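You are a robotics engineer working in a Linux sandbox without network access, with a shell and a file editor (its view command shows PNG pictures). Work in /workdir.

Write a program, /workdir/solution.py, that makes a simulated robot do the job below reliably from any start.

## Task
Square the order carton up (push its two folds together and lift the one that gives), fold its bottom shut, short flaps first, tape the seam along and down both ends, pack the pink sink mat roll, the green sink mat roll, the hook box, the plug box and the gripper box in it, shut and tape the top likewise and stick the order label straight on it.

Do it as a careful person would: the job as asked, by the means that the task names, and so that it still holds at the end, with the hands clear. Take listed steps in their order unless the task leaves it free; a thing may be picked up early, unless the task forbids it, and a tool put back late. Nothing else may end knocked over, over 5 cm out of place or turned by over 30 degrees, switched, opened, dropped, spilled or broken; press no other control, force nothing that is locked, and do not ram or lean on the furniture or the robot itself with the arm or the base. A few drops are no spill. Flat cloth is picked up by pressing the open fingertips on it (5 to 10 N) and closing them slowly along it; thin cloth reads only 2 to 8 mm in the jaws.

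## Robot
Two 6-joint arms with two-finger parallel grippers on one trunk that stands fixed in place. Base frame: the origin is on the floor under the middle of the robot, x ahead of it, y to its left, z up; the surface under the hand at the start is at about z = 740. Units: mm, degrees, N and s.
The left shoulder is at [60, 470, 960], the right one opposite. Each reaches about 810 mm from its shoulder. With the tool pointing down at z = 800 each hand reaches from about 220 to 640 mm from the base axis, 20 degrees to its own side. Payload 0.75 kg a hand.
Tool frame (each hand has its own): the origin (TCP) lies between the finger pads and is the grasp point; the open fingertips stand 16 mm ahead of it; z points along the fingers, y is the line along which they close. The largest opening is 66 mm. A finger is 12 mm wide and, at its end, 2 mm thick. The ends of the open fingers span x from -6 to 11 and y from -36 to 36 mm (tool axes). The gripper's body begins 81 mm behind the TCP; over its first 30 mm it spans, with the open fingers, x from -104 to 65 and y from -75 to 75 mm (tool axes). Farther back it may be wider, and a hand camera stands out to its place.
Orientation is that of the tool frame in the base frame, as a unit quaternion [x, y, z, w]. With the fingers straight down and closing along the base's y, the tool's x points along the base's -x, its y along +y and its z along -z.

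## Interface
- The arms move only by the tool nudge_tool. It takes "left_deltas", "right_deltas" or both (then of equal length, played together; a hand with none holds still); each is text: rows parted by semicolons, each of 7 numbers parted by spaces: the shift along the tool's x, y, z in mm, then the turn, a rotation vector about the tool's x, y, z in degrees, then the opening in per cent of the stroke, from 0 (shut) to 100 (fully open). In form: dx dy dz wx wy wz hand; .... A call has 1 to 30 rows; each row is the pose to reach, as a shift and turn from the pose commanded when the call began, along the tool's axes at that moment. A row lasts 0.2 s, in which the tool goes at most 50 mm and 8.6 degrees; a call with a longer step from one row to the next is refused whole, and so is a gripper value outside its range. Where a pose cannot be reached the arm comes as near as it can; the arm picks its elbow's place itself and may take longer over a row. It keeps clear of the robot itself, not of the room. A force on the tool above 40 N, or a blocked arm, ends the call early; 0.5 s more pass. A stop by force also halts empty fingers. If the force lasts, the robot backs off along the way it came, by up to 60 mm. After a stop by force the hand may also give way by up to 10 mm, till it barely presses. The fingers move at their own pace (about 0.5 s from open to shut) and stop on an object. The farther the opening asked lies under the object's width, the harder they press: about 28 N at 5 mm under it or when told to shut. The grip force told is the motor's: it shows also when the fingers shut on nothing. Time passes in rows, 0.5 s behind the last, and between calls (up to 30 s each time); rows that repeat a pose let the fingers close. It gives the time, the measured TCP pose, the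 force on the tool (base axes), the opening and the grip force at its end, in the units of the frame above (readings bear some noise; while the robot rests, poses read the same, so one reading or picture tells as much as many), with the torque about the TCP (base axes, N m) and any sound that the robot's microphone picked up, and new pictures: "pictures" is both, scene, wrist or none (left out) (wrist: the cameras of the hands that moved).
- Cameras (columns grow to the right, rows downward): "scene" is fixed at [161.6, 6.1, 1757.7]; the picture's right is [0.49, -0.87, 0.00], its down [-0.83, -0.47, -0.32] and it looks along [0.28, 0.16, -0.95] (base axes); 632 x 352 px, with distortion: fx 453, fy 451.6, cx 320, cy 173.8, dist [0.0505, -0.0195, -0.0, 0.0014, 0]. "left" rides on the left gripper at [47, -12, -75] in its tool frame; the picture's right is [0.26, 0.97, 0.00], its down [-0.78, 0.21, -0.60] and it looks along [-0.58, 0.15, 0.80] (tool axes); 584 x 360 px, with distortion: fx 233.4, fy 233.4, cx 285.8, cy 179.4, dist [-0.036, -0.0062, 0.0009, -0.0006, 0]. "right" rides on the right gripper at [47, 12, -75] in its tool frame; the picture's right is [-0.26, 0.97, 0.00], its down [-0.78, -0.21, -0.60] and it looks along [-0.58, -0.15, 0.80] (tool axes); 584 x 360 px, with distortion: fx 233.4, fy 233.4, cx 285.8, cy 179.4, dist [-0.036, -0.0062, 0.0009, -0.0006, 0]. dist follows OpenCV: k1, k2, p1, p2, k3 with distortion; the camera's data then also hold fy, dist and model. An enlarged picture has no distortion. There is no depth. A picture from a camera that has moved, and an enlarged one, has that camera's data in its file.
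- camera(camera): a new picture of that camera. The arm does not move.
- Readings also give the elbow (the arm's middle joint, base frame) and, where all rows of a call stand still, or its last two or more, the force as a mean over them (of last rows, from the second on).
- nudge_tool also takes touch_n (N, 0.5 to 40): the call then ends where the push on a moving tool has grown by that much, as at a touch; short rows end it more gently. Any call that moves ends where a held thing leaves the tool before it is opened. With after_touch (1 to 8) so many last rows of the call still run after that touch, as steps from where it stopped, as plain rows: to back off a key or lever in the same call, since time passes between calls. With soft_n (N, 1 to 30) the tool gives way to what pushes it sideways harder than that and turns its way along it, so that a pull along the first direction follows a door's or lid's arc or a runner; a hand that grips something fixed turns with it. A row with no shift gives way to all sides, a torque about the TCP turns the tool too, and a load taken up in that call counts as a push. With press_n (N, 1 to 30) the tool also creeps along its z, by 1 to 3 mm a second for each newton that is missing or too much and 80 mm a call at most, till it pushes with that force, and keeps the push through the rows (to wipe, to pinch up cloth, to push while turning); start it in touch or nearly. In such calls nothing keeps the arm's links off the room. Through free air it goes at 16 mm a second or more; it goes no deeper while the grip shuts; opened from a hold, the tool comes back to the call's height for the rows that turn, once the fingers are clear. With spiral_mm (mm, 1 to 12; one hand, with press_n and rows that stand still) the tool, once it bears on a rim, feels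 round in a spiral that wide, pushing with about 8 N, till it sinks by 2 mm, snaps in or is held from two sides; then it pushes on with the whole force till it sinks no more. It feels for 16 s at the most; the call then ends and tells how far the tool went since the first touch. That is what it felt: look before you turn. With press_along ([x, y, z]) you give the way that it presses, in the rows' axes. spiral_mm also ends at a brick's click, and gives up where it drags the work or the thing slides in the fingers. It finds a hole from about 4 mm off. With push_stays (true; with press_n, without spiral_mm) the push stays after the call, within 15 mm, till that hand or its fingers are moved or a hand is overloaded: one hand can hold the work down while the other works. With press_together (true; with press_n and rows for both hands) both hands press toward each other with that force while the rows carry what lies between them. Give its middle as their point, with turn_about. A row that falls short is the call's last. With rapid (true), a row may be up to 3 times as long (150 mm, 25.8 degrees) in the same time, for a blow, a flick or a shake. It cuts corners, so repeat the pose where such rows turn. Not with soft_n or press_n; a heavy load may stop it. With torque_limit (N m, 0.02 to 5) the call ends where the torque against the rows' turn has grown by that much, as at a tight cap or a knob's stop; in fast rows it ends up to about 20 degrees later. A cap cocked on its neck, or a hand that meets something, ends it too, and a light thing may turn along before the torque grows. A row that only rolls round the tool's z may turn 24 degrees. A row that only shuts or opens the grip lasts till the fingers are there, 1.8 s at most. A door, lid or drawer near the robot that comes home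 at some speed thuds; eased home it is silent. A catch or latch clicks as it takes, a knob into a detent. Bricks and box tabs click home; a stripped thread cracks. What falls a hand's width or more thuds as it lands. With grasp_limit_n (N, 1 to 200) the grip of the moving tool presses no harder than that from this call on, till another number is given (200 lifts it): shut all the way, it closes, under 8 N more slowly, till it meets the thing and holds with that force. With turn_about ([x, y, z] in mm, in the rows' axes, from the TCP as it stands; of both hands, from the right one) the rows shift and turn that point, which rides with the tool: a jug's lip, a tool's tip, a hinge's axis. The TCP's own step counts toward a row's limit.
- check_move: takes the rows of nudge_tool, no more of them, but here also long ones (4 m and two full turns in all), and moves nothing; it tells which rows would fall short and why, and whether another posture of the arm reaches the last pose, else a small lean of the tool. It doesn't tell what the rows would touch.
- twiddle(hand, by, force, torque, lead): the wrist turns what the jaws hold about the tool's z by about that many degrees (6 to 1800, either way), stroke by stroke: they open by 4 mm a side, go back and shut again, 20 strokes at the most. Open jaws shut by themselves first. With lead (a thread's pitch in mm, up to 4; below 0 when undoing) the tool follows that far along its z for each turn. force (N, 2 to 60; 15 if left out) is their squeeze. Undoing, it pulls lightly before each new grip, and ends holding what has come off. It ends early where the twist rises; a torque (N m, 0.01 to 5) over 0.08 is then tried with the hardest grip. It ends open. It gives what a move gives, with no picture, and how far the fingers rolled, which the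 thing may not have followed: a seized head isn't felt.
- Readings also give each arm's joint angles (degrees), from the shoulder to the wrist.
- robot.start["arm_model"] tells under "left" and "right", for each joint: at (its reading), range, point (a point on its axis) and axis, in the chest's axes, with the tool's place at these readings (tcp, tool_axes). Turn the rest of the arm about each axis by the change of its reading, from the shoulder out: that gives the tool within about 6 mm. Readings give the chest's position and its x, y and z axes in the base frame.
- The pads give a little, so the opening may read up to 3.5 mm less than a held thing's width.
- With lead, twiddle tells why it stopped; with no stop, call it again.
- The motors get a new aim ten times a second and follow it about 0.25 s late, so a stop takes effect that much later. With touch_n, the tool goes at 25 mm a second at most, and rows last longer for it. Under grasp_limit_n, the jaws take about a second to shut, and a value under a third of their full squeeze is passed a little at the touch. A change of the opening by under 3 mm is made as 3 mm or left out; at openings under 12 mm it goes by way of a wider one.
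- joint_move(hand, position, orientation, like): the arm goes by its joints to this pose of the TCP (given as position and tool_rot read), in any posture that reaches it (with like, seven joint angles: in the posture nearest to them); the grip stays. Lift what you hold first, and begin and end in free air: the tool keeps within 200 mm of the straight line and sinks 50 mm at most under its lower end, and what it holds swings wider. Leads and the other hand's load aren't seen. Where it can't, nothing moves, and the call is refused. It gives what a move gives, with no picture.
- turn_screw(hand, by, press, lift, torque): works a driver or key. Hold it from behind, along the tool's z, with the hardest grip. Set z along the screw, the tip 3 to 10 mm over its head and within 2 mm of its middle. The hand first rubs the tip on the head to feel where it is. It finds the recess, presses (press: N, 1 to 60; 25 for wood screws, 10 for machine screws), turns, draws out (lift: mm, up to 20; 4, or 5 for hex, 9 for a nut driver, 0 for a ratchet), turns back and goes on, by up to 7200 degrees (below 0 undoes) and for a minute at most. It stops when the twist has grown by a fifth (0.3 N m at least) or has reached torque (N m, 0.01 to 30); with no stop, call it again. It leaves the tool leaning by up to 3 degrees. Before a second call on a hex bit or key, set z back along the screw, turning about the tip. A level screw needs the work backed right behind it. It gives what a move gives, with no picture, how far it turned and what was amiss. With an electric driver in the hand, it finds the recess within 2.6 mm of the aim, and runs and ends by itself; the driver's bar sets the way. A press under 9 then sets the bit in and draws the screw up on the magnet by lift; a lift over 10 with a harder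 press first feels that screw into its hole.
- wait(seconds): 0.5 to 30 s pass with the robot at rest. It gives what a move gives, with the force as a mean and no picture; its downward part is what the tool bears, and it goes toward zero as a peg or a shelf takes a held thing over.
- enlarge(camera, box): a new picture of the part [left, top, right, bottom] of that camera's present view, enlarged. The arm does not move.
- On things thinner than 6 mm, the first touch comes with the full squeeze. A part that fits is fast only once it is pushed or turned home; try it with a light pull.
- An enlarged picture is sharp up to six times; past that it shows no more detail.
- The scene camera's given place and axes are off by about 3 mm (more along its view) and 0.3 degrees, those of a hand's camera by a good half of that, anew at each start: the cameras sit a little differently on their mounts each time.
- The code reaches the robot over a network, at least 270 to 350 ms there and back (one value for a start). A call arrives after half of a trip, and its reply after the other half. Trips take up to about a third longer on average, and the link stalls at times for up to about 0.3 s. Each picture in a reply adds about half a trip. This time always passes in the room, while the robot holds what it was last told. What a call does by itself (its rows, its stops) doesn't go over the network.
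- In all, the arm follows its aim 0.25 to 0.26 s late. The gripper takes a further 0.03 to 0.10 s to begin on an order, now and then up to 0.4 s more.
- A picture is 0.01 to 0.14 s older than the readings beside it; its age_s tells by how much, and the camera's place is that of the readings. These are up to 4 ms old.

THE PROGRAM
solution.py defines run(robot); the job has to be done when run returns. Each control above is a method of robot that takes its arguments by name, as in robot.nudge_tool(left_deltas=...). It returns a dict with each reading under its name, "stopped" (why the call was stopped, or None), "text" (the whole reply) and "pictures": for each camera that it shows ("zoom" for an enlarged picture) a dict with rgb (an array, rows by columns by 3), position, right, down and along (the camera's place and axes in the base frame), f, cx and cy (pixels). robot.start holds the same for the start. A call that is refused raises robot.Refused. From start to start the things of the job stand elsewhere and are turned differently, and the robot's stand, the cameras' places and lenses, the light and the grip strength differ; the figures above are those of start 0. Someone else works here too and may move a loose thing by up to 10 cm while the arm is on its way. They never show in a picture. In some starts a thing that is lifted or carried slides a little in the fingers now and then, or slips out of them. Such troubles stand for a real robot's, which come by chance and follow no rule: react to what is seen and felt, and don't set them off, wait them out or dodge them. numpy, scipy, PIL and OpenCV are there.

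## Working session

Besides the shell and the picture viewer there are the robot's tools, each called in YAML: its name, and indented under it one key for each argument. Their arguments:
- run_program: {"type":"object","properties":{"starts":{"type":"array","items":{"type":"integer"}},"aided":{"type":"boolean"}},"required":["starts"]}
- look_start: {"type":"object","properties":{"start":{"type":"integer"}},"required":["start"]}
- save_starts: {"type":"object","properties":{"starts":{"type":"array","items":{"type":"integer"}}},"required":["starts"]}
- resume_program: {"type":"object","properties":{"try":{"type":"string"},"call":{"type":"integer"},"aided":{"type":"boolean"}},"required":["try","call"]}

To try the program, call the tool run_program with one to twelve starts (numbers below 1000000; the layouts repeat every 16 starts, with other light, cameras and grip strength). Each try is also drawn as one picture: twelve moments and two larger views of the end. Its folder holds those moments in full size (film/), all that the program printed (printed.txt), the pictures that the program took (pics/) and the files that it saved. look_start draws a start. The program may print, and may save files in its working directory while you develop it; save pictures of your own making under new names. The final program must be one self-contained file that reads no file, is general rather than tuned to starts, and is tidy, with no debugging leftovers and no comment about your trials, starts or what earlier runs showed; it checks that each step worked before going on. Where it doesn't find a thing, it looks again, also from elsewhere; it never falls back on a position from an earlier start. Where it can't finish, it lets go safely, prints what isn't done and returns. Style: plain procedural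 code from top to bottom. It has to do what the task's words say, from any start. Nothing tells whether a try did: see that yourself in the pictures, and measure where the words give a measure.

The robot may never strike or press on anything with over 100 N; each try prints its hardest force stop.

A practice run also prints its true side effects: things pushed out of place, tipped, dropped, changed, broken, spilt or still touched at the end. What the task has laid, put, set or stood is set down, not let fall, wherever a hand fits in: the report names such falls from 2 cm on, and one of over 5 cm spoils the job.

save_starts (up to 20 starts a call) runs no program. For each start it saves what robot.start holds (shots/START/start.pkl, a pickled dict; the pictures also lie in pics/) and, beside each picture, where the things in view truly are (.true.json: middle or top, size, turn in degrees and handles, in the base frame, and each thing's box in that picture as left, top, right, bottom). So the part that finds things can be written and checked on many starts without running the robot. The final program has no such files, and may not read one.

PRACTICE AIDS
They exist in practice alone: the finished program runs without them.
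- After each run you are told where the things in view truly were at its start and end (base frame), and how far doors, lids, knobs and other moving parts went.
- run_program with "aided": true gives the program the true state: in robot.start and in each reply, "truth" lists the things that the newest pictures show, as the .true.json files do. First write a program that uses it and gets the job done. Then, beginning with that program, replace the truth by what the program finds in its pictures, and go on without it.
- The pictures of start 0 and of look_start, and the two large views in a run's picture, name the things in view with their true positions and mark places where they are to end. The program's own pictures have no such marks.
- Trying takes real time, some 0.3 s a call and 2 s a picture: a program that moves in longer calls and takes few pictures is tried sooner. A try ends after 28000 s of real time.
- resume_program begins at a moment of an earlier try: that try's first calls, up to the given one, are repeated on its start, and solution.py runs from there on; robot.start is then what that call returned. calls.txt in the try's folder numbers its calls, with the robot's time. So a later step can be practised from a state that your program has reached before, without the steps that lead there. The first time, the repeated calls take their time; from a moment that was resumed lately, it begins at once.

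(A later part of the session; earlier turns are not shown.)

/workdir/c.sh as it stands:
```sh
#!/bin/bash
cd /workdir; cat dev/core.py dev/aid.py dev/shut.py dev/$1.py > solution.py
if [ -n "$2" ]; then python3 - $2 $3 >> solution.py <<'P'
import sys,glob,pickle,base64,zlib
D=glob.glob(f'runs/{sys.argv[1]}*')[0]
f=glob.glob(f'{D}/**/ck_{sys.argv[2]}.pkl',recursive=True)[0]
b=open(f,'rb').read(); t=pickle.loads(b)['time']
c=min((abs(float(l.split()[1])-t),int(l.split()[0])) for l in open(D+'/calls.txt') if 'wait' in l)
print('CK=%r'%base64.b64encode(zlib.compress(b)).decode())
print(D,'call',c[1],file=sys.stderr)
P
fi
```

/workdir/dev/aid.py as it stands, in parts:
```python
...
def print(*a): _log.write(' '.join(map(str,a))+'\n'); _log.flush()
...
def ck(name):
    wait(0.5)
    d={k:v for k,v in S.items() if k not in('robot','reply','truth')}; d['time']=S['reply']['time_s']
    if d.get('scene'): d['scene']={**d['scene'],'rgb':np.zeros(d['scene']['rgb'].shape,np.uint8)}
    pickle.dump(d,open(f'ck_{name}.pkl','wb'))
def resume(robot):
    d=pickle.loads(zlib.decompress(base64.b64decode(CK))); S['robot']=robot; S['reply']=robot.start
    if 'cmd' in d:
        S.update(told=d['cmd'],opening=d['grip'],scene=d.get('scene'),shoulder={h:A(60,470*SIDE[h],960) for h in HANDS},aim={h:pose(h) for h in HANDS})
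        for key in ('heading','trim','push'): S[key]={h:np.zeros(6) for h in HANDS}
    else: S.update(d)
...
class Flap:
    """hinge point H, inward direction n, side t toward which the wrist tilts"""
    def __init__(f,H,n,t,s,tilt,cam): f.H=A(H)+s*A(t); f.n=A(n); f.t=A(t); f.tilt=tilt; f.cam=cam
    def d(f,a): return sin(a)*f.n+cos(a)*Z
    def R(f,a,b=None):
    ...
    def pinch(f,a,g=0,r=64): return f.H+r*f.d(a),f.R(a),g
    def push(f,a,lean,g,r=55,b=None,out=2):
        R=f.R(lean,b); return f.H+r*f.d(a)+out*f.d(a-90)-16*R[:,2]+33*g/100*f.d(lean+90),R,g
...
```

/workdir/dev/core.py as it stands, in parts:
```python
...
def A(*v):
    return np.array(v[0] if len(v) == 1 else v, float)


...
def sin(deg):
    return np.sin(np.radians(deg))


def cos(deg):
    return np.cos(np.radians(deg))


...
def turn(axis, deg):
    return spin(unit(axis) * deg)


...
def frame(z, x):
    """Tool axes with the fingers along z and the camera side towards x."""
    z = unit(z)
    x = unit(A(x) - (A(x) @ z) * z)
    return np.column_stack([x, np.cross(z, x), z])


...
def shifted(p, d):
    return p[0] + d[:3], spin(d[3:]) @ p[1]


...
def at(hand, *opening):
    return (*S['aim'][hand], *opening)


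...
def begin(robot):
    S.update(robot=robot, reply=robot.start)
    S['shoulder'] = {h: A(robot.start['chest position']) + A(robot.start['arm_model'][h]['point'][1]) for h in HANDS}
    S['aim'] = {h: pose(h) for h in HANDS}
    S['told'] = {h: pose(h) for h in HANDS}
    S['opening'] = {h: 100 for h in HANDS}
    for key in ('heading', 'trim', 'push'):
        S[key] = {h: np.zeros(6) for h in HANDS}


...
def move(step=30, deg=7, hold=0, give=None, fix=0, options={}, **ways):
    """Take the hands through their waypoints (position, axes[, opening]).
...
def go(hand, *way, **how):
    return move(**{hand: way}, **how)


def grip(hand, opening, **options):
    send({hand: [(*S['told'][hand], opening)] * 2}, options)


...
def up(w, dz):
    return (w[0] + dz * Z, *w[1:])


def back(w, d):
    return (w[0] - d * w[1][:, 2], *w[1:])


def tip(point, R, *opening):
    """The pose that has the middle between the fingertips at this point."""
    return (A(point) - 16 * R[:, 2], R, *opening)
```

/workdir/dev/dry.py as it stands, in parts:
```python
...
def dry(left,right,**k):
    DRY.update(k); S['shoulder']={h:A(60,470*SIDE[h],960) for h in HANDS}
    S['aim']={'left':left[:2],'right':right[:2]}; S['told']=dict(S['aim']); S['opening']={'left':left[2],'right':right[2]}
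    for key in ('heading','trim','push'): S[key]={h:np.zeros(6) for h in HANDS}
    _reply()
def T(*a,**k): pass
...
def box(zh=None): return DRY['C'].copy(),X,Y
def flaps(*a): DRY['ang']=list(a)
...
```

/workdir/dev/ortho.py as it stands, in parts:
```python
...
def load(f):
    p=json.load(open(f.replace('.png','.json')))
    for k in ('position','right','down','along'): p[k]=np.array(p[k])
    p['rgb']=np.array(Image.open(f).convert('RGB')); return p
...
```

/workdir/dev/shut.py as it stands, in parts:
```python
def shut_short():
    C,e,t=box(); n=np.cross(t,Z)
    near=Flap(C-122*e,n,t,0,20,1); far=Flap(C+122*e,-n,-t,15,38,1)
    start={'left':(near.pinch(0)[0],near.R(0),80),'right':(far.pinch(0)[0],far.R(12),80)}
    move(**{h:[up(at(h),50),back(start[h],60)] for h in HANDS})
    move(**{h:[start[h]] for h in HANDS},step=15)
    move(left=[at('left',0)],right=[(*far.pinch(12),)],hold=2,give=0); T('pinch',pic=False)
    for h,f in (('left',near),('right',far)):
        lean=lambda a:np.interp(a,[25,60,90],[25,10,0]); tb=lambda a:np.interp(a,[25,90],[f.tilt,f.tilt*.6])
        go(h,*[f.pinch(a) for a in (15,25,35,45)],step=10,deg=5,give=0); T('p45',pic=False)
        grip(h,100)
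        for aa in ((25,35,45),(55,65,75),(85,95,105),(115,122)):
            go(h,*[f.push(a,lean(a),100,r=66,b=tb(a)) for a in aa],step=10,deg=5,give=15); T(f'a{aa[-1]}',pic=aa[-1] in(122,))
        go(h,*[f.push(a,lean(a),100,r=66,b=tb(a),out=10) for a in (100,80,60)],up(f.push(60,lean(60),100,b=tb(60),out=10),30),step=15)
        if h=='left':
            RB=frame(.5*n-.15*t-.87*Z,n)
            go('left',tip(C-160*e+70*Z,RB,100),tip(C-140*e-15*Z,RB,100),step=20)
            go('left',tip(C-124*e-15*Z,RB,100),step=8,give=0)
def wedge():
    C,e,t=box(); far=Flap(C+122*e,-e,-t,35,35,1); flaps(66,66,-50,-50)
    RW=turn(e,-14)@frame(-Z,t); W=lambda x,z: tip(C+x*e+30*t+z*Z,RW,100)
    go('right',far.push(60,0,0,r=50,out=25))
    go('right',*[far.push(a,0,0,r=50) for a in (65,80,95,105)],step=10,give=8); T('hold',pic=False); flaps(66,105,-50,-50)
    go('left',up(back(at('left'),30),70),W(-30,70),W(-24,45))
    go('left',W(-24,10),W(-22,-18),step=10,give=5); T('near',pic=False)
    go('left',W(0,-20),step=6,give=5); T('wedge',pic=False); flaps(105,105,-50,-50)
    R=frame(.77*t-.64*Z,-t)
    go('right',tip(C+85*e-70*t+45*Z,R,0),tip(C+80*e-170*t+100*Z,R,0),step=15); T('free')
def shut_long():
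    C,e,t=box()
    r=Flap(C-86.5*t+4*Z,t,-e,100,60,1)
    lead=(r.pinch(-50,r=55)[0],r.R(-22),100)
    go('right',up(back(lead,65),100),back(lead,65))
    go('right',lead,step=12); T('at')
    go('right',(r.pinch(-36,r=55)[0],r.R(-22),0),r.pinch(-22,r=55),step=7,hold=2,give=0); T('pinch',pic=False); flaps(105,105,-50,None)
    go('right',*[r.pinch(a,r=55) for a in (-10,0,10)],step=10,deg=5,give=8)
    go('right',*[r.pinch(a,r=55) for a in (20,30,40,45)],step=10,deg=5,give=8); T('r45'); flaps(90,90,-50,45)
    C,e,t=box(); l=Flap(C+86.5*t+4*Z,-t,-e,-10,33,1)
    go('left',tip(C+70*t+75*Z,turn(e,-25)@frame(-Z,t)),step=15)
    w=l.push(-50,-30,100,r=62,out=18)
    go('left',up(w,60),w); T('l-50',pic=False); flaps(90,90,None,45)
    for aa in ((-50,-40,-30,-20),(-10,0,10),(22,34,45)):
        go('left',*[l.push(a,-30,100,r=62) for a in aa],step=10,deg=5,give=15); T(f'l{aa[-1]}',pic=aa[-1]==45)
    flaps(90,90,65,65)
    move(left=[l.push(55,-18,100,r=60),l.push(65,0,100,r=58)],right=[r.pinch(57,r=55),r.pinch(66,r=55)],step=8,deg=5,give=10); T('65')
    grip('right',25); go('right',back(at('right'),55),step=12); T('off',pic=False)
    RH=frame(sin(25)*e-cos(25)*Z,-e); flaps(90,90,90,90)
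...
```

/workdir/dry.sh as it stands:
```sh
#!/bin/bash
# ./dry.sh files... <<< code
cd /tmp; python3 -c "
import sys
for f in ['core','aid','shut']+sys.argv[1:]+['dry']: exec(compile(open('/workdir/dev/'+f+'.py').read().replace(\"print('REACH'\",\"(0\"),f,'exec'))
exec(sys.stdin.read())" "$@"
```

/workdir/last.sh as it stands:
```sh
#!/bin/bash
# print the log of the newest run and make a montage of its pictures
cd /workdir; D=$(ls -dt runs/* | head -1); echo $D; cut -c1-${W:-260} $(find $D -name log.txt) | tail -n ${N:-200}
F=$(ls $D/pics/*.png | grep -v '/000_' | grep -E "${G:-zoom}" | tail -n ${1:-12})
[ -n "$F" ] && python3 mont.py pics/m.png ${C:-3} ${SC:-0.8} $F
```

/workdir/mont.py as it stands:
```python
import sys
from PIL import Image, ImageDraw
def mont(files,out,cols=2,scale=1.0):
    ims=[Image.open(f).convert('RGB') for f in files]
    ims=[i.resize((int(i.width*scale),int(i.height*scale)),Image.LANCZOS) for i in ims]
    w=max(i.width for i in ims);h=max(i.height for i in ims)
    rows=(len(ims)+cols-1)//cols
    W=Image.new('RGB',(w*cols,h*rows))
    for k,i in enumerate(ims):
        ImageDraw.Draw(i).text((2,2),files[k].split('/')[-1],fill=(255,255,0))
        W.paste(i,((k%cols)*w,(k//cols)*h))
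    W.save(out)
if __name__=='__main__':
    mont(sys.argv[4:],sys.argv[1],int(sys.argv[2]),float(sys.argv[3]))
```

```bash
cd /workdir && ./last.sh 6
```

```text
runs/037_start15
to(30,5) t=168 |l p[388,117,982] m[2,0,0] u[-2,0,0] F[-4,4,-2] w2 |r p[404,-92,993] m[0,1,2] u[0,-1,-2] F[-2,-3,2] w2 || BB=-5 FB=-30 sh=93 r[280,2,878] l[523,-3,882] in[396,-1,924],179
rel t=172 |l p[386,126,976] m[1,0,0] u[0,0,0] F[3,-3,-1] w66 |r p[406,-115,984] m[-1,2,0] u[0,0,0] F[3,4,1] w66 || BB=-27 FB=-40 sh=94 r[277,1,876] l[520,1,876] in[393,1,921],-180
{'front bottom flap': -40.0, 'back bottom flap': -27.1, 'right bottom flap': 0.0, 'left bottom flap': -0.0}
to(100,100) t=180 |l p[391,153,924] m[7,5,8] u[-4,-3,-4] F[-2,5,6] w2 |r p[410,-153,916] m[0,-3,0] u[0,3,0] F[-4,-4,4] w2 || BB=-99 FB=-99 sh=97 r[271,-1,876] l[515,-2,876] in[382,-2,921],180
rel t=184 |l p[380,141,949] m[-3,-4,0] u[0,0,0] F[0,0,2] w66 |r p[407,-142,954] m[-3,2,-1] u[0,0,0] F[4,2,-1] w66 || BB=-52 FB=-55 sh=98 r[272,-2,876] in[381,-3,921],180
{'back bottom flap': -52.0, 'front bottom flap': -55.1, 'right bottom flap': 0.0, 'left bottom flap': -0.0}
to(40,20) t=191 |l p[385,126,977] m[-1,0,1] u[1,0,-1] F[-4,3,0] w2 |r p[402,-107,988] m[-4,2,0] u[4,-2,0] F[-4,-5,-1] w3 || BB=-21 FB=-39 sh=97 r[275,2,876] l[518,-4,881] in[386,-2,923],178
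rel t=195 |l p[385,133,971] m[0,1,1] u[0,0,0] F[3,-2,-1] w66 |r p[406,-126,977] m[-1,-1,-2] u[0,0,0] F[4,4,0] w66 || BB=-39 FB=-46 sh=93 r[269,1,876] l[513,-1,876] in[386,0,921],180
{'front bottom flap': -46.4, 'back bottom flap': -38.8, 'left bottom flap': -0.0, 'right bottom flap': 0.0}
to(100,100) t=202 |l p[389,152,923] m[6,4,8] u[-3,-2,-4] F[0,3,5] w2 |r p[410,-151,917] m[0,-1,1] u[0,1,-1] F[-4,-3,2] w3 || BB=-98 FB=-99 sh=96 r[265,-2,876] l[509,-3,876] in[378,-3,921],180
rel t=207 |l p[382,144,948] m[-2,-2,2] u[0,0,0] F[0,0,0] w66 |r p[411,-147,951] m[1,0,2] u[0,0,0] F[3,0,-3] w66 || BB=-54 FB=-57 sh=97 r[266,-3,876] in[377,-4,921],180
{'front bottom flap': -56.8, 'back bottom flap': -53.9, 'left bottom flap': -0.0, 'right bottom flap': 0.0}
to(0,45) t=214 |l p[392,86,992] m[3,1,1] u[-3,-1,-1] F[-4,6,-2] w2 |r p[410,-134,974] m[2,-2,1] u[-2,2,-1] F[2,-2,-2] w2 || BB=-42 sh=91 r[274,0,881] l[517,-4,881] in[394,-4,925],179
rel t=218 |l p[388,117,981] m[2,1,-2] u[0,0,0] F[4,-3,-1] w66 |r p[406,-135,967] m[-3,1,-2] u[0,0,0] F[-2,0,0] w66 || BB=-49 FB=-26 sh=92 l[511,1,876] r[267,-1,876] in[387,0,921],-180
{'front bottom flap': -26.1, 'back bottom flap': -49.3, 'right bottom flap': 0.0, 'left bottom flap': -0.0}
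to(100,100) t=225 |l p[390,154,922] m[6,6,7] u[-3,-3,-4] F[0,4,6] w2 |r p[408,-150,918] m[-2,0,2] u[2,0,-2] F[-3,-3,3] w3 || BB=-98 FB=-99 sh=96 l[503,-3,877] r[259,-6,877] in[372,-5,921],-179
rel t=230 |l p[384,141,958] m[0,-1,2] u[0,0,0] F[-2,0,2] w66 |r p[410,-148,946] m[0,1,2] u[0,0,0] F[2,1,-2] w66 || BB=-56 FB=-52 sh=98 l[504,-7,876] in[369,-9,921],-180
{'front bottom flap': -51.9, 'back bottom flap': -55.5, 'left bottom flap': -0.0, 'right bottom flap': 0.0}
to(120,120) t=237 |l p[390,146,901] m[6,5,6] u[-4,-3,-4] F[-1,3,5] w2 |r p[411,-145,897] m[2,-3,2] u[-2,3,-2] F[-3,-4,3] w3 || BB=-118 FB=-119 sh=101 l[502,-7,876] r[258,-7,876] in[363,-8,921],180
rel t=242 |l p[381,149,930] m[-2,0,-1] u[0,0,0] F[0,1,3] w66 |r p[408,-150,929] m[-2,1,-1] u[0,0,0] F[0,0,-3] w66 || BB=-64 FB=-67 sh=102 l[499,-6,876] in[360,-9,921],-180
{'back bottom flap': -64.5, 'front bottom flap': -66.9, 'left bottom flap': -0.0, 'right bottom flap': 0.0}
```

```bash
cd /workdir
python3 - <<'E'
s=open('/workdir/dev/shut.py').read()
a=s.index('def wedge'); 
s=s[:a]+'''def wedge():
    C,e,t=box(); far=Flap(C+122*e,-e,-t,15,28,1); flaps(66,66,-50,-50)
    RW=turn(e,-14)@frame(-Z,t); W=lambda x,z: tip(C+x*e+30*t+z*Z,RW,100)
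    go('right',far.push(60,0,0,r=45,out=22))
    go('right',*[far.push(a,0,0,r=45) for a in (65,80,95,105)],step=10,give=8); T('hold',pic=False); flaps(66,105,-50,-50)
    go('left',up(back(at('left'),30),70),W(-30,70),W(-24,45))
    go('left',W(-24,10),W(-22,-18),step=10,give=5); T('near',pic=False)
    go('left',W(0,-20),step=6,give=5); T('wedge',pic=False); flaps(105,105,-50,-50)
    R=lambda lean: frame(sin(lean)*t-cos(lean)*Z,-t)
    go('right',tip(C+85*e-55*t+20*Z,R(25),0),tip(C+75*e-110*t+85*Z,R(35),0),tip(C+45*e-185*t+85*Z,R(60),0),step=20); T('free')
def shut_long():
    C,e,t=box()
    R=lambda lean: frame(sin(lean)*t-cos(lean)*Z,-t)
    r=Flap(C-86.5*t+4*Z,t,e,40,0,1)
    P=lambda a,out=2: tip(r.H+np.interp(a,[0,90],[66,55])*r.d(a)+out*r.d(a-90),R(np.interp(a,[-50,0,90],[80,70,52])),0)
    go('right',tip(C+40*e-180*t+30*Z,R(80),0),P(-50,15),step=20); flaps(105,105,-50,None)
    for aa in ((-50,-35,-20),(-10,0,10),(22,34,45),(57,70),(80,88)):
        go('right',*[P(a) for a in aa],step=10,deg=5,give=12); T(f'r{aa[-1]}',pic=aa[-1] in (45,88))
    flaps(90,90,-50,90)
    C,e,t=box(); l=Flap(C+86.5*t+4*Z,-t,-e,35,33,1)
    go('left',tip(C+45*t+75*Z,turn(e,-18)@frame(-Z,t)),step=15)
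    w=l.push(-50,-30,100,r=62,out=18)
    go('left',up(w,60),w); T('l-50',pic=False); flaps(90,90,None,90)
    for aa in ((-50,-40,-30,-20),(-10,0,10),(22,34,45),(57,70),(80,90)):
        go('left',*[l.push(a,np.interp(a,[30,75],[-30,0]),100,r=np.interp(a,[45,90],[62,53.5])) for a in aa],step=10,deg=5,give=12); T(f'l{aa[-1]}',pic=aa[-1] in (45,90))
    flaps(90,90,90,90)
    go('right',up(back(at('right'),40),40)); T('off')
'''
open('/workdir/dev/shut.py','w').write(s)
E
./dry.sh <<'E'
for zh in (923,837):
  C=A(400,-12,zh); far=Flap(C+122*X,-X,-Y,15,38,1)
  dry(tip(C-124*X-15*Z,frame(.5*X-.15*Y-.87*Z,X),100),up(far.push(60,10,100,b=30,out=10),30),C=C,lim=16)
  wedge(); shut_long()
E
```

```text
wedge:22 r:586[22,77,55]
wedge:23 r:581[24,75,58] r.cam-rightF=3
wedge:24 l:561[31,83,93] l.rail-r.d405=-2 l.f-r.d405=7
wedge:25 l:551[9,76,41] l.d405-r.rail=-3 l.rail-r.d405=-2 l.f-r.d405=8 l.cam-leftF=14
wedge:26 l:546[10,70,43] l.d405-r.rail=-4 l.cam-leftF=13 l.d405-r.body=14 l.body-r.d405=14
wedge:28 r:558[66,71,106] l.d405-r.rail=1 r.cam-rightF=4
shut_long:34 r:411[93,76,136]
shut_long:36 r:414[93,72,133]
shut_long:36 r:435[87,63,120]
shut_long:36 r:456[80,57,111]
shut_long:36 r:466[72,51,102]
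shut_long:36 r:469[64,48,96] l.d405-r.d405=11
shut_long:39 l:558[12,80,43] l.d405-r.d405=10
shut_long:41 l:546[31,75,88]
shut_long:43 l:413[30,33,87]
shut_long:43 l:439[28,36,88]
shut_long:43 l:488[30,49,89]
shut_long:43 l:535[32,67,84]
shut_long:43 l:542[33,70,78] l.f-r.rail=16
shut_long:45 r:472[60,55,92]
wedge:22 r:563[24,63,62]
wedge:23 r:559[27,62,64] r.cam-rightF=3
wedge:24 l:530[37,67,84] l.rail-r.d405=-2 l.f-r.d405=7
wedge:25 l:524[11,62,44] l.d405-r.rail=-3 l.rail-r.d405=-2 l.f-r.d405=8 l.cam-leftF=14
wedge:26 l:529[11,57,45] l.d405-r.rail=-4 l.cam-leftF=13 l.d405-r.body=14 l.body-r.d405=14
wedge:28 r:540[72,62,121] l.d405-r.rail=1 r.cam-rightF=4
shut_long:34 r:396[97,76,148]
shut_long:36 r:405[97,73,146]
shut_long:36 r:422[94,63,135]
shut_long:36 r:442[89,55,126]
shut_long:36 r:453[82,48,118]
shut_long:36 r:458[76,44,112] l.d405-r.d405=11
shut_long:39 l:528[13,65,47] l.d405-r.d405=10
shut_long:41 l:513[68,60,127]
shut_long:43 l:380[63,20,122]
shut_long:43 l:407[46,23,107]
shut_long:43 l:461[44,37,107]
shut_long:43 l:514[37,57,94]
shut_long:43 l:523[36,60,86] l.f-r.rail=16
shut_long:45 r:454[71,48,108]
```

```bash
cd /workdir && python3 - <<'E'
s=open('/workdir/dev/shut.py').read()
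s=s.replace("RB=frame(.5*n-.15*t-.87*Z,n)","RB=frame(.5*n-.15*t-.87*Z,-n)")
s=s.replace("far=Flap(C+122*e,-e,-t,15,28,1); flaps","far=Flap(C+122*e,-e,-t,18,27,1); flaps")
s=s.replace("RW=turn(e,-14)@frame(-Z,t); W=lambda x,z: tip(C+x*e+30*t+z*Z,RW,100)","RW=turn(e,-5)@frame(-Z,-t); W=lambda x,z: tip(C+x*e+45*t+z*Z,RW,100)")
s=s.replace("go('left',up(back(at('left'),30),70),W(-30,70),W(-24,45))","go('left',up(back(at('left'),30),70),W(-60,70),W(-24,45))")
s=s.replace("go('left',tip(C+45*t+75*Z,turn(e,-18)@frame(-Z,t)),step=15)","go('left',up(at('left'),90),step=15)")
open('/workdir/dev/shut.py','w').write(s)
E
./dry.sh <<'E'
for zh in (923,837):
  C=A(400,-12,zh); far=Flap(C+122*X,-X,-Y,15,38,1)
  dry(tip(C-124*X-15*Z,frame(.5*X-.15*Y-.87*Z,-X),100),up(far.push(60,10,100,b=30,out=10),30),C=C,lim=16)
  wedge(); shut_long()
E
```

```text
wedge:22 r:587[21,78,55]
wedge:23 r:581[23,76,57] r.cam-rightF=3
wedge:24 l:570[31,90,146] l.rail-r.d405=-2 l.f-r.d405=8
wedge:25 l:566[3,87,143] l.rail-r.d405=-3 l.f-r.d405=8 l.cam-r.rail=13
wedge:26 l:562[3,80,142] l.body-r.d405=13 l.cam-r.rail=14
wedge:28 r:558[66,71,106] r.cam-rightF=4
shut_long:34 r:411[93,76,136]
shut_long:36 r:414[93,72,133]
shut_long:36 r:435[87,63,120]
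shut_long:36 r:456[80,57,111]
shut_long:36 r:466[72,51,102]
shut_long:36 r:469[64,48,96]
shut_long:39 l:593[3,99,141]!!
shut_long:41 l:582[31,93,136]
shut_long:43 l:413[30,33,87]
shut_long:43 l:439[28,36,88]
shut_long:43 l:488[30,49,89]
shut_long:43 l:535[32,67,84]
shut_long:43 l:542[33,70,78] l.f-r.rail=16
shut_long:45 r:472[60,55,92]
wedge:22 r:564[23,64,61]
wedge:23 r:559[26,62,63] r.cam-rightF=3
wedge:24 l:542[37,74,146] l.rail-r.d405=-2 l.f-r.d405=8
wedge:25 l:540[3,72,142] l.rail-r.d405=-3 l.f-r.d405=8 l.cam-r.rail=13
wedge:26 l:544[3,67,141] l.body-r.d405=13 l.cam-r.rail=14
wedge:28 r:540[72,62,121] r.cam-rightF=4
shut_long:34 r:396[97,76,148]
shut_long:36 r:405[97,73,146]
shut_long:36 r:422[94,63,135]
shut_long:36 r:442[89,55,126]
shut_long:36 r:453[82,48,118]
shut_long:36 r:458[76,44,112]
shut_long:39 l:563[3,81,140]
shut_long:41 l:551[68,77,136]
shut_long:43 l:380[63,20,122]
shut_long:43 l:407[46,23,107]
shut_long:43 l:461[44,37,107]
shut_long:43 l:514[37,57,94]
shut_long:43 l:523[36,60,86] l.f-r.rail=16
shut_long:45 r:454[71,48,108]
```

```bash
cd /workdir && python3 - <<'E'
s=open('/workdir/dev/shut.py').read()
s=s.replace("RW=turn(e,-5)@frame(-Z,-t); W=lambda x,z: tip(C+x*e+45*t+z*Z,RW,100)","RW=turn(e,-5)@frame(-Z,-t); W=lambda x,z: tip(C+x*e+57*t+z*Z,RW,100)")
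s=s.replace("go('left',up(at('left'),90),step=15)","go('left',up(at('left'),45),shifted(at('left'),A(0,30,90,0,0,0)),step=15)")
open('/workdir/dev/shut.py','w').write(s)
E
./dry.sh <<'E' | grep -E '=|!!'
for zh in (923,837):
  C=A(400,-12,zh); far=Flap(C+122*X,-X,-Y,15,38,1)
  dry(tip(C-124*X-15*Z,frame(.5*X-.15*Y-.87*Z,-X),100),up(far.push(60,10,100,b=30,out=10),30),C=C,lim=16)
  wedge(); shut_long()
E
./c.sh e20 028 e
```

```text
wedge:23 r:581[23,76,57] r.cam-rightF=3
wedge:24 l:561[31,88,145] l.rail-r.d405=6 l.f-r.d405=9
wedge:25 l:557[3,85,142] l.rail-r.d405=7 l.f-r.d405=11
wedge:26 l:553[3,78,141] l.body-r.d405=15
wedge:28 r:558[66,71,106] r.cam-rightF=4
shut_long:43 l:542[33,70,78] l.f-r.rail=16
wedge:23 r:559[26,62,63] r.cam-rightF=3
wedge:24 l:533[37,73,145] l.rail-r.d405=6 l.f-r.d405=9
wedge:25 l:530[3,71,141] l.rail-r.d405=7 l.f-r.d405=11
wedge:26 l:535[4,66,140] l.body-r.d405=15
wedge:28 r:540[72,62,121] r.cam-rightF=4
shut_long:43 l:523[36,60,86] l.f-r.rail=16runs/028_start15 call 92
```

resume_program:
  try: "028_start15"
  call: 92
  aided: true

```text
start 15: the program ran to its end; ended at 258 s after 54 calls; force stops 0; side effects: order carton back bottom is still touched; order carton right bottom is still touched; picture: runs/038_start15/film.png
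truly, at the start (base frame, mm): sink mat roll middle [410.0, 310.0, 760.0], turned 0.0 degrees; order carton inside top [395.0, 120.0, 828.0], turned -90.0 degrees; sink mat roll middle [410.0, 385.0, 760.0], turned 0.0 degrees; hook box middle [345.0, -230.0, 757.0], turned 0.0 degrees; plug box middle [440.0, -230.0, 757.0], turned 0.0 degrees; gripper box middle [530.0, -230.0, 755.0], turned 0.0 degrees; order label middle [620.0, 330.0, 815.0], turned -90.0 degrees; order carton left bottom flap middle [350.0, 155.0, 749.0], turned to 0.0 degrees (shut 90.0, open 0.0); order carton back bottom flap middle [346.0, -50.0, 752.0], turned to 0.0 degrees (shut 90.0, open 0.0); order carton left wall middle [440.0, 155.0, 749.0], turned to 2.0 degrees (shut 90.0, open 0.0); order carton front bottom flap middle [346.0, 120.0, 742.0], turned to 0.0 degrees (shut 90.0, open 0.0); order carton back wall middle [440.0, -50.0, 752.0], turned to 178.0 degrees (shut 90.0, open 0.0); order carton left top flap middle [530.0, 155.0, 749.0], turned to 0.0 degrees (shut 90.0, open 0.0); order carton back top flap middle [534.0, -50.0, 752.0], turned to 0.0 degrees (shut 90.0, open 0.0); order carton front top flap middle [534.0, 120.0, 742.0], turned to 0.0 degrees (shut 90.0, open 0.0); label feeder middle [646.0, 330.0, 777.0], turned -90.0 degrees
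truly, at the end (base frame, mm): order carton middle [366.0, 130.0, 876.0], turned -166.0 degrees; sink mat roll middle [413.0, 302.0, 760.0], turned 0.0 degrees; order carton inside top [387.0, 46.0, 921.0], turned -166.0 degrees; sink mat roll middle [410.0, 385.0, 760.0], turned 0.0 degrees; hook box middle [345.0, -230.0, 757.0], turned 0.0 degrees; plug box middle [440.0, -230.0, 757.0], turned 0.0 degrees; order label middle [620.0, 330.0, 815.0], turned -90.0 degrees; order carton right bottom flap middle [303.0, 22.0, 930.0], turned to 81.4 degrees (shut 90.0, open 0.0); order carton back bottom flap middle [398.0, -66.0, 962.0], turned to -35.3 degrees (shut 90.0, open 0.0); order carton back wall middle [392.0, -41.0, 876.0], turned to 95.2 degrees (shut 90.0, open 0.0); order carton right wall middle [261.0, 16.0, 876.0], turned to 84.8 degrees (shut 90.0, open 0.0); order carton left bottom flap middle [458.0, 67.0, 940.0], turned to 67.1 degrees (shut 90.0, open 0.0); order carton front bottom flap middle [358.0, 163.0, 954.0], turned to -51.7 degrees (shut 90.0, open 0.0); order carton left wall middle [498.0, 73.0, 876.0], turned to 84.8 degrees (shut 90.0, open 0.0); order carton back top flap middle [392.0, -41.0, 783.0], turned to 0.7 degrees (shut 90.0, open 0.0); order carton right top flap middle [261.0, 16.0, 787.0], turned to 0.1 degrees (shut 90.0, open 0.0)
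truly, parts that move: order carton left bottom flap turns from 90 (shut) to 0 (open) degrees: 0 at the start, 0 to 126.4 on the way, 67.1 at the end; order carton back bottom flap turns from 90 (shut) to 0 (open) degrees: 0 at the start, -51 to 0 on the way, -35.3 at the end; order carton left wall turns from 90 (shut) to 0 (open) degrees: 2 at the start, 2 to 95.3 on the way, 84.8 at the end; order carton front bottom flap turns from 90 (shut) to 0 (open) degrees: 0 at the start, -55.4 to 0 on the way, -51.7 at the end; order carton back wall turns from 90 (shut) to 0 (open) degrees: 178 at the start, 84.7 to 178 on the way, 95.2 at the end; order carton left top flap turns from 90 (shut) to 0 (open) degrees: 0 at the start, -0.2 to 0 on the way, -0.2 at the end; order carton back top flap turns from 90 (shut) to 0 (open) degrees: 0 at the start, -0.1 to 0.7 on the way, 0.7 at the end; order carton front top flap turns from 90 (shut) to 0 (open) degrees: 0 at the start, -0.3 to 4.2 on the way, 4.2 at the end
```

```bash
cd /workdir && N=24 ./last.sh 9
```

```text
runs/038_start15
a75 t=178 |l p[371,9,958] m[-1,-2,3] u[11,8,-6] F[-1,-1,5] w66 |r p[513,-22,984] m[6,-5,-2] u[0,0,0] F[7,2,-1] w2 || BB=-51 FB=-50 LB=12 RB=76 sh=95 l[524,-6,877] r[280,-2,876] in[394,-4,921],179
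a105 t=179 |l p[374,9,931] m[3,-2,7] u[7,8,-11] F[-2,-3,10] w66 |r p[511,-20,984] m[4,-3,-1] u[0,0,0] F[7,5,0] w3 || BB=-51 FB=-50 LB=11 RB=104 sh=92 l[523,-4,878] r[280,-3,876] in[398,-4,922],180
a122 t=181 |l p[370,13,908] m[6,2,2] u[1,6,-13] F[2,-1,8] w66 |r p[509,-18,984] m[3,-1,-1] u[0,0,0] F[5,4,0] w2 || BB=-51 FB=-50 LB=11 RB=125 sh=93 r[277,-3,876] l[521,-3,878] in[395,-2,922],180
p45 t=193 |l p[262,-1,922] m[-3,-2,0] u[0,0,0] F[-2,5,1] w66 |r p[478,-22,968] m[3,-2,0] u[0,0,0] F[5,4,1] w2 || BB=-51 FB=-50 LB=43 RB=66 sh=93 r[273,-12,876] l[517,-2,876] in[390,-7,921],-178
a45 t=197 |l p[262,-2,922] m[-3,-3,1] u[0,0,0] F[-3,3,0] w66 |r p[449,-35,979] m[8,-3,5] u[-8,3,-5] F[-2,-5,1] w66 || BB=-51 FB=-50 LB=35 RB=66 sh=92 r[272,-11,876] l[516,-14,876] in[391,-13,921],179
a75 t=199 |l p[262,-2,922] m[-3,-3,1] u[0,0,0] F[-2,3,0] w66 |r p[427,-33,955] m[4,-1,2] u[-12,5,-7] F[-1,-5,2] w66 || BB=-51 FB=-50 LB=76 RB=66 sh=92 r[272,-11,876] l[516,-14,876] in[390,-12,921],179
a105 t=201 |l p[262,-2,922] m[-3,-3,1] u[0,0,0] F[-2,3,0] w66 |r p[418,-28,921] m[-6,2,-2] u[-6,2,-5] F[2,0,6] w66 || BB=-51 FB=-50 LB=111 RB=66 sh=92 r[272,-11,876] l[516,-13,876] in[391,-12,921],180
a122 t=202 |l p[263,-2,922] m[-2,-3,1] u[0,0,0] F[-2,3,1] w66 |r p[426,-26,904] m[-5,4,0] u[-1,-2,-5] F[-6,-5,3] w66 || BB=-51 LB=126 RB=66 sh=92 r[273,-11,876] l[517,-11,876] in[393,-11,921],180
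hold t=211 |l p[264,-2,922] m[0,-3,1] u[0,0,0] F[0,3,1] w66 |r p[484,-39,932] m[3,1,4] u[-3,-1,-4] F[0,0,4] w0 || BB=-51 LB=109 RB=66 sh=91 r[279,-14,876] l[523,-15,876] in[399,-14,921],180
near t=218 |l p[378,42,923] m[-2,-2,2] u[2,2,-2] F[0,-2,4] w66 |r p[482,-39,929] m[1,0,2] u[-3,-1,-4] F[-3,-3,3] w0 || BB=-51 FB=-50 LB=111 RB=108 sh=91 l[523,-15,876] r[279,-14,876] in[399,-14,921],180
wedge t=220 |l p[403,45,918] m[2,1,-1] u[-1,0,-2] F[-4,6,-1] w66 |r p[482,-39,929] m[1,0,2] u[-3,-1,-4] F[-2,-3,4] w0 || BB=-51 FB=-50 LB=112 RB=99 sh=91 l[523,-15,876] r[279,-14,876] in[399,-14,921],180
free t=223 |l p[404,45,918] m[3,1,0] u[-1,0,-2] F[-4,5,0] w66 |r p[451,-212,1012] m[-1,1,-4] u[0,0,0] F[5,2,-1] w0 || BB=-51 FB=-50 LB=105 RB=97 sh=92 l[522,-18,876] r[278,-14,876] in[398,-16,921],179
r-20 t=230 |l p[407,46,919] m[6,2,0] u[-1,0,-2] F[1,-1,4] w66 |r p[445,-146,989] m[4,-3,-4] u[-4,3,4] F[1,-3,-4] w0 || BB=-32 FB=-50 LB=106 RB=95 sh=91 l[523,-13,880] r[279,-14,880] in[399,-11,925],-180
r10 t=232 |l p[409,48,919] m[8,4,0] u[-1,0,-2] F[2,0,3] w66 |r p[442,-111,999] m[0,-2,2] u[-4,5,2] F[-6,-4,0] w0 || BB=-28 FB=-50 LB=111 RB=92 sh=88 l[518,2,888] r[274,0,888] in[399,8,932],-180
r45 t=234 |l p[410,49,918] m[9,6,-1] u[-1,0,-2] F[1,1,4] w66 |r p[442,-76,978] m[1,-1,0] u[-6,5,2] F[-4,-5,0] w0 || BB=-35 FB=-50 LB=116 RB=91 sh=88 l[516,16,894] r[272,14,894] in[397,26,937],-180
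r70 t=236 |l p[411,50,918] m[10,6,-1] u[-1,0,-2] F[0,2,2] w66 |r p[441,-64,961] m[1,-1,3] u[-6,6,-1] F[-4,-6,0] w0 || BB=-39 FB=-50 FT=4 LB=117 RB=89 sh=88 l[516,31,891] r[272,18,891] in[397,35,935],-177
r88 t=237 |l p[410,49,918] m[9,6,-1] u[-1,0,-2] F[1,1,2] w66 |r p[440,-59,940] m[-1,2,0] u[-6,5,-1] F[-3,-5,1] w0 || BB=-38 FB=-50 LB=112 RB=83 sh=89 l[514,52,882] r[273,16,882] in[394,38,927],-171
l-50 t=244 |l p[332,150,985] m[-2,0,4] u[0,0,0] F[0,0,3] w66 |r p[437,-56,940] m[-3,5,0] u[-6,5,-1] F[-3,-2,0] w0 || BB=-39 FB=-55 LB=67 RB=66 sh=87 l[510,56,883] r[270,17,883] in[393,41,927],-171
l-20 t=247 |l p[339,115,1012] m[1,1,-1] u[-1,-1,1] F[-2,4,-1] w66 |r p[437,-55,940] m[-3,5,0] u[-6,5,-1] F[-2,-3,1] w0 || BB=-39 FB=-52 LB=67 RB=66 sh=87 l[510,57,883] r[270,17,883] in[393,41,927],-171
l10 t=249 |l p[343,82,1017] m[0,0,1] u[-1,0,1] F[-1,5,-1] w66 |r p[437,-55,940] m[-3,6,0] u[-6,5,-1] F[-2,-2,0] w0 || BB=-39 FB=-52 LB=67 RB=66 sh=87 l[510,57,883] r[270,17,883] in[393,41,927],-171
l45 t=251 |l p[347,43,997] m[-1,-1,1] u[-1,1,0] F[-2,5,-2] w66 |r p[437,-55,940] m[-3,6,0] u[-6,5,-1] F[-2,-3,0] w0 || BB=-39 FB=-52 LB=67 RB=66 sh=87 r[270,17,883] l[510,57,883] in[393,42,927],-171
l70 t=253 |l p[352,29,965] m[2,1,2] u[-3,0,-1] F[-2,6,0] w66 |r p[437,-55,940] m[-3,6,-1] u[-6,5,-1] F[-2,-2,0] w0 || BB=-39 FB=-52 LB=67 RB=72 sh=85 r[267,15,882] l[506,67,882] in[393,45,926],-168
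l90 t=255 |l p[351,27,946] m[1,0,4] u[-4,1,-5] F[1,-1,5] w66 |r p[437,-55,940] m[-3,6,-1] u[-6,5,-1] F[-2,-2,0] w0 || BB=-33 FB=-52 LB=67 RB=80 sh=84 r[261,15,877] l[498,74,877] in[388,47,921],-166
off t=257 |l p[351,27,945] m[1,0,2] u[-4,1,-5] F[0,0,5] w66 |r p[443,-93,1002] m[2,-1,-3] u[0,0,0] F[0,0,-3] w0 || BB=-35 FB=-52 LB=67 RB=81 sh=85 r[261,16,876] l[498,73,876] in[387,46,921],-166
```

View /workdir/pics/m.png

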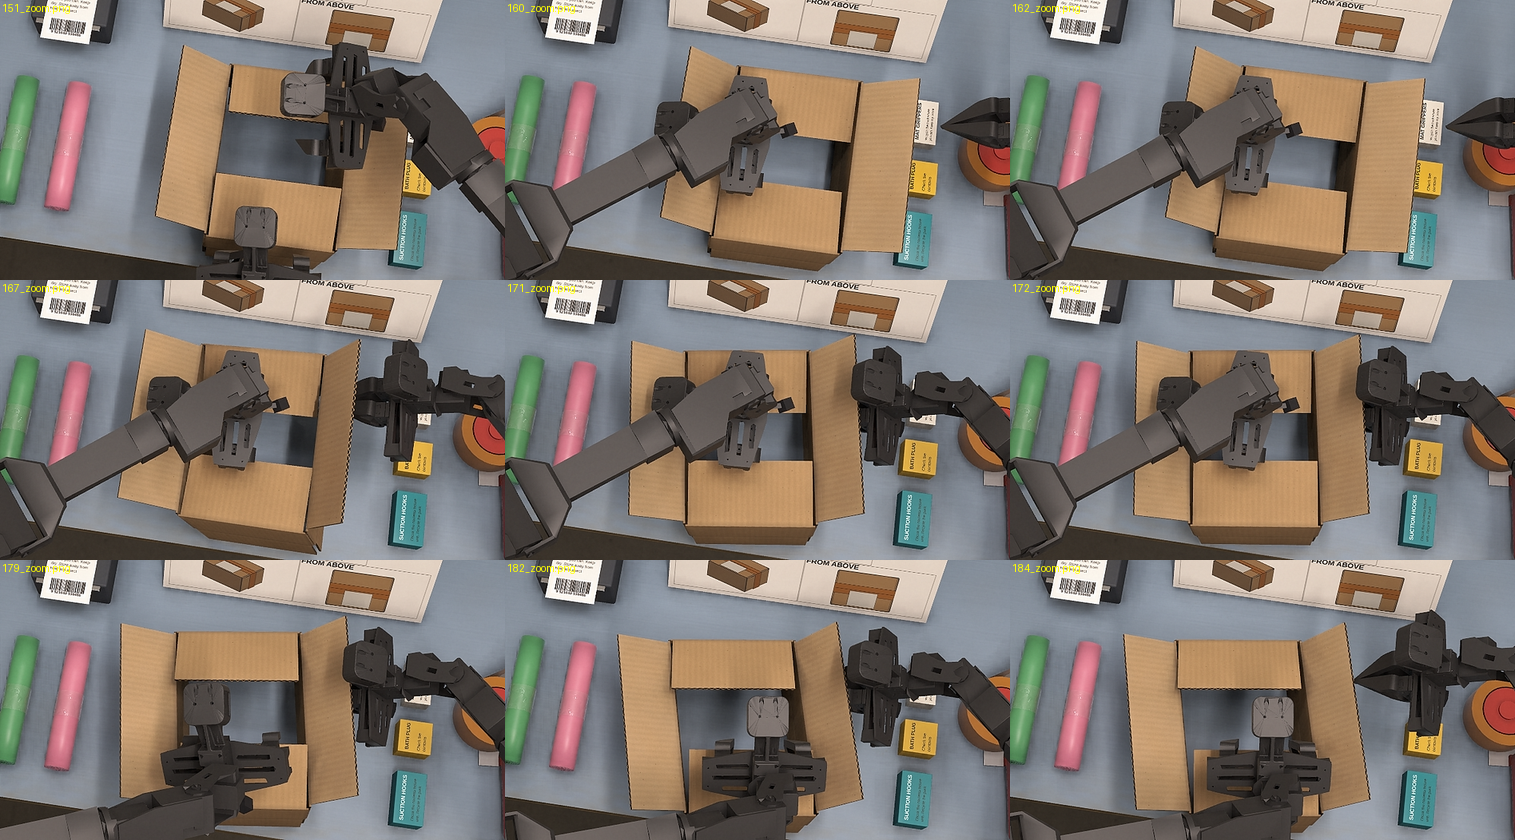

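```bash
cd /workdir
python3 - <<'E'
s=open('/workdir/dev/shut.py').read()
a=s.index('def shut_long'); 
s=s[:a]+'''def shut_long(tilt=48,s=92):
    C,e,t=box()
    r=Flap(C-86.5*t+4*Z,t,-e,s,tilt,1)
    first=(r.pinch(-50,r=60)[0],r.R(-32),100)
    above=(first[0]+60*r.d(-45),*first[1:])
    go('right',up(above,20),above)
    go('right',first,step=12); T('at',pic=False)
    go('right',(r.pinch(-42,r=60)[0],r.R(-32),0),r.pinch(-32,r=60),step=7,hold=2,give=0); T('pinch',pic=False); flaps(105,105,-50,None)
    for aa in ((-20,-10,0),(12,24,36),(46,55)):
        go('right',*[r.pinch(a,r=60) for a in aa],step=10,deg=5,give=10); T(f'r{aa[-1]}',pic=aa[-1]==55)
    flaps(90,90,-50,55)
    C,e,t=box(); l=Flap(C+86.5*t+4*Z,-t,-e,-25,25,1)
    first=(l.pinch(-50)[0],l.R(-40),100)
    go('left',up(at('left'),45),shifted(at('left'),A(0,30,90,0,0,0)),step=15)
    go('left',(first[0]+60*l.d(-45),*first[1:]))
    go('left',first,step=12); T('l-50',pic=False); flaps(90,90,None,55)
    for aa in ((-50,-40,-30,-20),(-10,0,10),(22,34,45)):
        go('left',*[l.push(a,-30,100,r=62) for a in aa],step=10,deg=5,give=15); T(f'l{aa[-1]}',pic=aa[-1]==45)
    flaps(90,90,65,65)
    move(left=[l.push(55,-18,100,r=60),l.push(65,0,100,r=58)],right=[r.pinch(60,r=60),r.pinch(66,r=60)],step=8,deg=5,give=20); T('65')
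    grip('right',25); go('right',(at('right')[0]-50*e+8*Z,at('right')[1]),step=12,give=0); T('off',pic=False)
    RH=frame(sin(30)*e-cos(30)*Z,-e); flaps(90,90,90,90)
    go('right',shifted(at('right'),A(-20,-150,60,0,0,0)))
    for k in range(3): go('left',tip(C+15*e+6*Z,RH,100),step=6,give=45); T('down',pic=k==2)
'''
open('/workdir/dev/shut.py','w').write(s)
E
./dry.sh <<'E'
for zh in (923,837):
  C=A(400,-12,zh); R=lambda lean: frame(sin(lean)*Y-cos(lean)*Z,-Y)
  dry(tip(C+A(0,57,-20),turn(X,-5)@frame(-Z,-Y),100),tip(C+A(45,-185,85),R(60),0),C=C,lim=20,ang=[105,105,-50,-50])
  shut_long()
E
```

```text
shut_long:34 r:402[93,63,131]
shut_long:35 r:298[82,35,149]
shut_long:36 r:315[81,36,147]
shut_long:38 r:417[72,63,136]
shut_long:38 r:511[54,93,96]
shut_long:38 r:545[60,105,66] l.rail-r.d405=6 r.rail-nearF=15 r.rail-nearW=16
shut_long:42 l:567[3,91,140] l.rail-r.d405=5 l.f-r.d405=16
shut_long:43 l:552[32,85,132] l.f-r.d405=15
shut_long:44 l:391[33,26,21] l.cam-leftF=15
shut_long:46 l:460[22,38,55] l.cam-r.d405=16
shut_long:46 l:483[4,41,59] l.cam-r.d405=5
shut_long:46 l:500[6,41,63] l.cam-r.d405=-3
shut_long:48 l:584[22,81,66] r:559[64,111,53] r.rail-nearW=6 r.rail-nearF=8 r.rail-leftF=9 l.cam-r.d405=10
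shut_long:49 r:559[64,111,45] r.rail-nearW=6 r.rail-nearF=8 r.rail-leftF=9 l.cam-r.f=18
shut_long:49 r:558[64,115,48] r.rail-nearW=16 r.rail-nearF=18 r.rail-leftF=19
shut_long:51 r:529[60,113,61]
shut_long:52 l:580[28,79,69]
shut_long:52 l:564[28,72,69]
shut_long:52 l:564[28,72,69]
shut_long:34 r:378[180,58,176]!!
shut_long:35 r:275[109,37,180]!!
shut_long:36 r:290[108,36,180]!!
shut_long:38 r:392[95,55,165]
shut_long:38 r:497[59,86,110]
shut_long:38 r:539[58,100,76] l.rail-r.d405=6 r.rail-nearF=15 r.rail-nearW=16
shut_long:42 l:542[3,75,139] l.rail-r.d405=5 l.f-r.d405=16
shut_long:43 l:519[63,70,132] l.f-r.d405=15
shut_long:44 l:368[84,15,31] l.cam-leftF=15
shut_long:46 l:427[57,23,56] l.cam-r.d405=16
shut_long:46 l:451[5,26,62] l.cam-r.d405=5
shut_long:46 l:473[9,27,67] l.cam-r.d405=-3
shut_long:48 l:562[23,67,70] r:559[62,107,62] r.rail-nearW=6 r.rail-nearF=8 r.rail-leftF=9 l.cam-r.d405=10
shut_long:49 r:559[62,107,54] r.rail-nearW=6 r.rail-nearF=8 r.rail-leftF=9 r.cam-plat=17
shut_long:49 r:557[61,110,57] r.rail-plat=-10 r.f-plat=13 r.cam-plat=13 r.rail-nearW=16
shut_long:51 r:526[57,108,72] r.rail-plat=-5
shut_long:52 l:559[31,66,76]
shut_long:52 l:546[31,61,76]
shut_long:52 l:546[31,61,76]
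```

```bash
cd /workdir && python3 - <<'E'
import pickle
d=pickle.load(open('shots/0/start.pkl','rb'))
print(d['arm_model']['right']['range'],d['arm_model']['right']['at'])
s=open('/workdir/dev/shut.py').read()
s=s.replace("def shut_long(tilt=48,s=92):","def shut_long(tilt=62,s=102,cam=1):").replace("s,tilt,1)\n    first","s,tilt,cam)\n    first").replace("-e,-25,25,1)","-e,-20,28,1)").replace("at('right')[0]-50*e+8*Z","at('right')[0]-42*e+8*Z").replace("A(-20,-150,60,0,0,0)","A(0,-150,60,0,0,0)")
open('/workdir/dev/shut.py','w').write(s)
E
./dry.sh <<'E'
for zh,x,cam in ((923,400,1),(837,415,1),(923,400,-1),(837,415,-1)):
  print(zh,cam)
  C=A(x,-12,zh); R=lambda lean: frame(sin(lean)*Y-cos(lean)*Z,-Y)
  dry(tip(C+A(0,57,-20),turn(X,-5)@frame(-Z,-Y),100),tip(C+A(45,-185,85),R(60),0),C=C,lim=20,ang=[105,105,-50,-50])
  shut_long(cam=cam)
E
```

```text
[[-175.0, 175.0], [-104.0, 70.0], [0.0, 0.0], [2.0, 178.0], [-175.0, 175.0], [-105.0, 126.0], [-175.0, 175.0]] [61.16, 22.16, 0.0, 55.6, 0.12, 103.53, 60.85]
923 1
shut_long:34 r:398[172,62,165]!!
shut_long:35 r:295[92,54,165]
shut_long:36 r:312[91,54,164]
shut_long:38 r:395[86,68,154]
shut_long:38 r:475[69,88,111]
shut_long:38 r:504[68,97,75]
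shut_long:42 l:567[3,91,140]
shut_long:43 l:552[28,85,132]
shut_long:44 l:382[28,22,28] l.cam-leftF=10
shut_long:46 l:450[14,35,62]
shut_long:46 l:474[10,38,66]
shut_long:46 l:492[12,39,70]
shut_long:48 l:576[25,77,70] r:517[71,101,62]
shut_long:49 r:517[71,101,54]
shut_long:49 r:515[70,105,55]
shut_long:51 r:490[68,104,63]
shut_long:52 l:573[28,76,69]
shut_long:52 l:564[28,72,69]
shut_long:52 l:564[28,72,69]
837 1
shut_long:34 r:388[179,59,179]!!
shut_long:35 r:286[107,55,178]!!
shut_long:36 r:300[107,55,178]!!
shut_long:38 r:381[100,62,175]!!
shut_long:38 r:468[75,82,125]
shut_long:38 r:504[69,92,85] r.cam-plat=17
shut_long:42 l:552[4,77,138]
shut_long:43 l:528[67,72,131]
shut_long:44 l:370[98,12,45] l.cam-leftF=10
shut_long:46 l:428[61,21,63]
shut_long:46 l:452[12,24,68]
shut_long:46 l:474[16,25,73]
shut_long:48 l:561[27,65,74] r:521[71,97,70] r.cam-plat=9 r.body-plat=13
shut_long:49 r:521[71,97,62] r.cam-plat=9 r.body-plat=13
shut_long:49 r:519[70,100,63] r.rail-plat=-18 r.cam-plat=6 r.body-plat=12 r.f-plat=13
shut_long:51 r:490[67,99,76] r.rail-plat=-9 r.cam-plat=18 r.f-plat=20
shut_long:52 l:560[30,65,74]
shut_long:52 l:553[30,61,74]
shut_long:52 l:553[30,61,74]
923 -1
shut_long:34 r:418[87,64,111]
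shut_long:35 r:295[92,54,24]
shut_long:36 r:312[91,54,19]
shut_long:38 r:395[86,68,64]
shut_long:38 r:475[69,88,100]
shut_long:38 r:504[68,97,117]
shut_long:42 l:567[3,91,140]
shut_long:43 l:552[28,85,132]
shut_long:44 l:382[28,22,28] l.cam-leftF=10
shut_long:46 l:450[14,35,62]
shut_long:46 l:474[10,38,66]
shut_long:46 l:492[12,39,70]
shut_long:48 l:576[25,77,70] r:517[71,101,126]
shut_long:49 r:517[71,101,126]
shut_long:49 r:515[70,105,126]
shut_long:51 r:490[68,104,123]
shut_long:52 l:573[28,76,69]
shut_long:52 l:564[28,72,69]
shut_long:52 l:564[28,72,69]
837 -1
shut_long:34 r:405[106,59,130]
shut_long:35 r:286[107,55,7] r.d405-plat=-3
shut_long:36 r:300[107,55,6] r.d405-plat=-0
shut_long:38 r:381[100,62,50] r.d405-plat=7
shut_long:38 r:468[75,82,90] r.d405-plat=4
shut_long:38 r:504[69,92,108] r.d405-plat=-1
shut_long:42 l:552[4,77,138]
shut_long:43 l:528[67,72,131]
shut_long:44 l:370[98,12,45] l.cam-leftF=10
shut_long:46 l:428[61,21,63]
shut_long:46 l:452[12,24,68]
shut_long:46 l:474[16,25,73]
shut_long:48 l:561[27,65,74] r:521[71,97,118] r.d405-plat=-6 r.body-plat=13
shut_long:49 r:521[71,97,118] r.d405-plat=-6 r.body-plat=13
shut_long:49 r:519[70,100,118] r.rail-plat=-18 r.d405-plat=-6 r.body-plat=12 r.f-plat=13
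shut_long:51 r:490[67,99,114] r.rail-plat=-9 r.d405-plat=10 r.f-plat=20
shut_long:52 l:560[30,65,74]
shut_long:52 l:553[30,61,74]
shut_long:52 l:553[30,61,74]
```

```bash
cd /workdir && sed -i 's/def shut_long(tilt=62,s=102,cam=1)/def shut_long(tilt=60,s=102,cam=-1)/' dev/shut.py && cat > dev/e22.py <<'E'
def run(robot):
    resume(robot)
    shut_long(); ck('h')
E
./c.sh e22 038 g
```

```text
runs/038_start15 call 124
```

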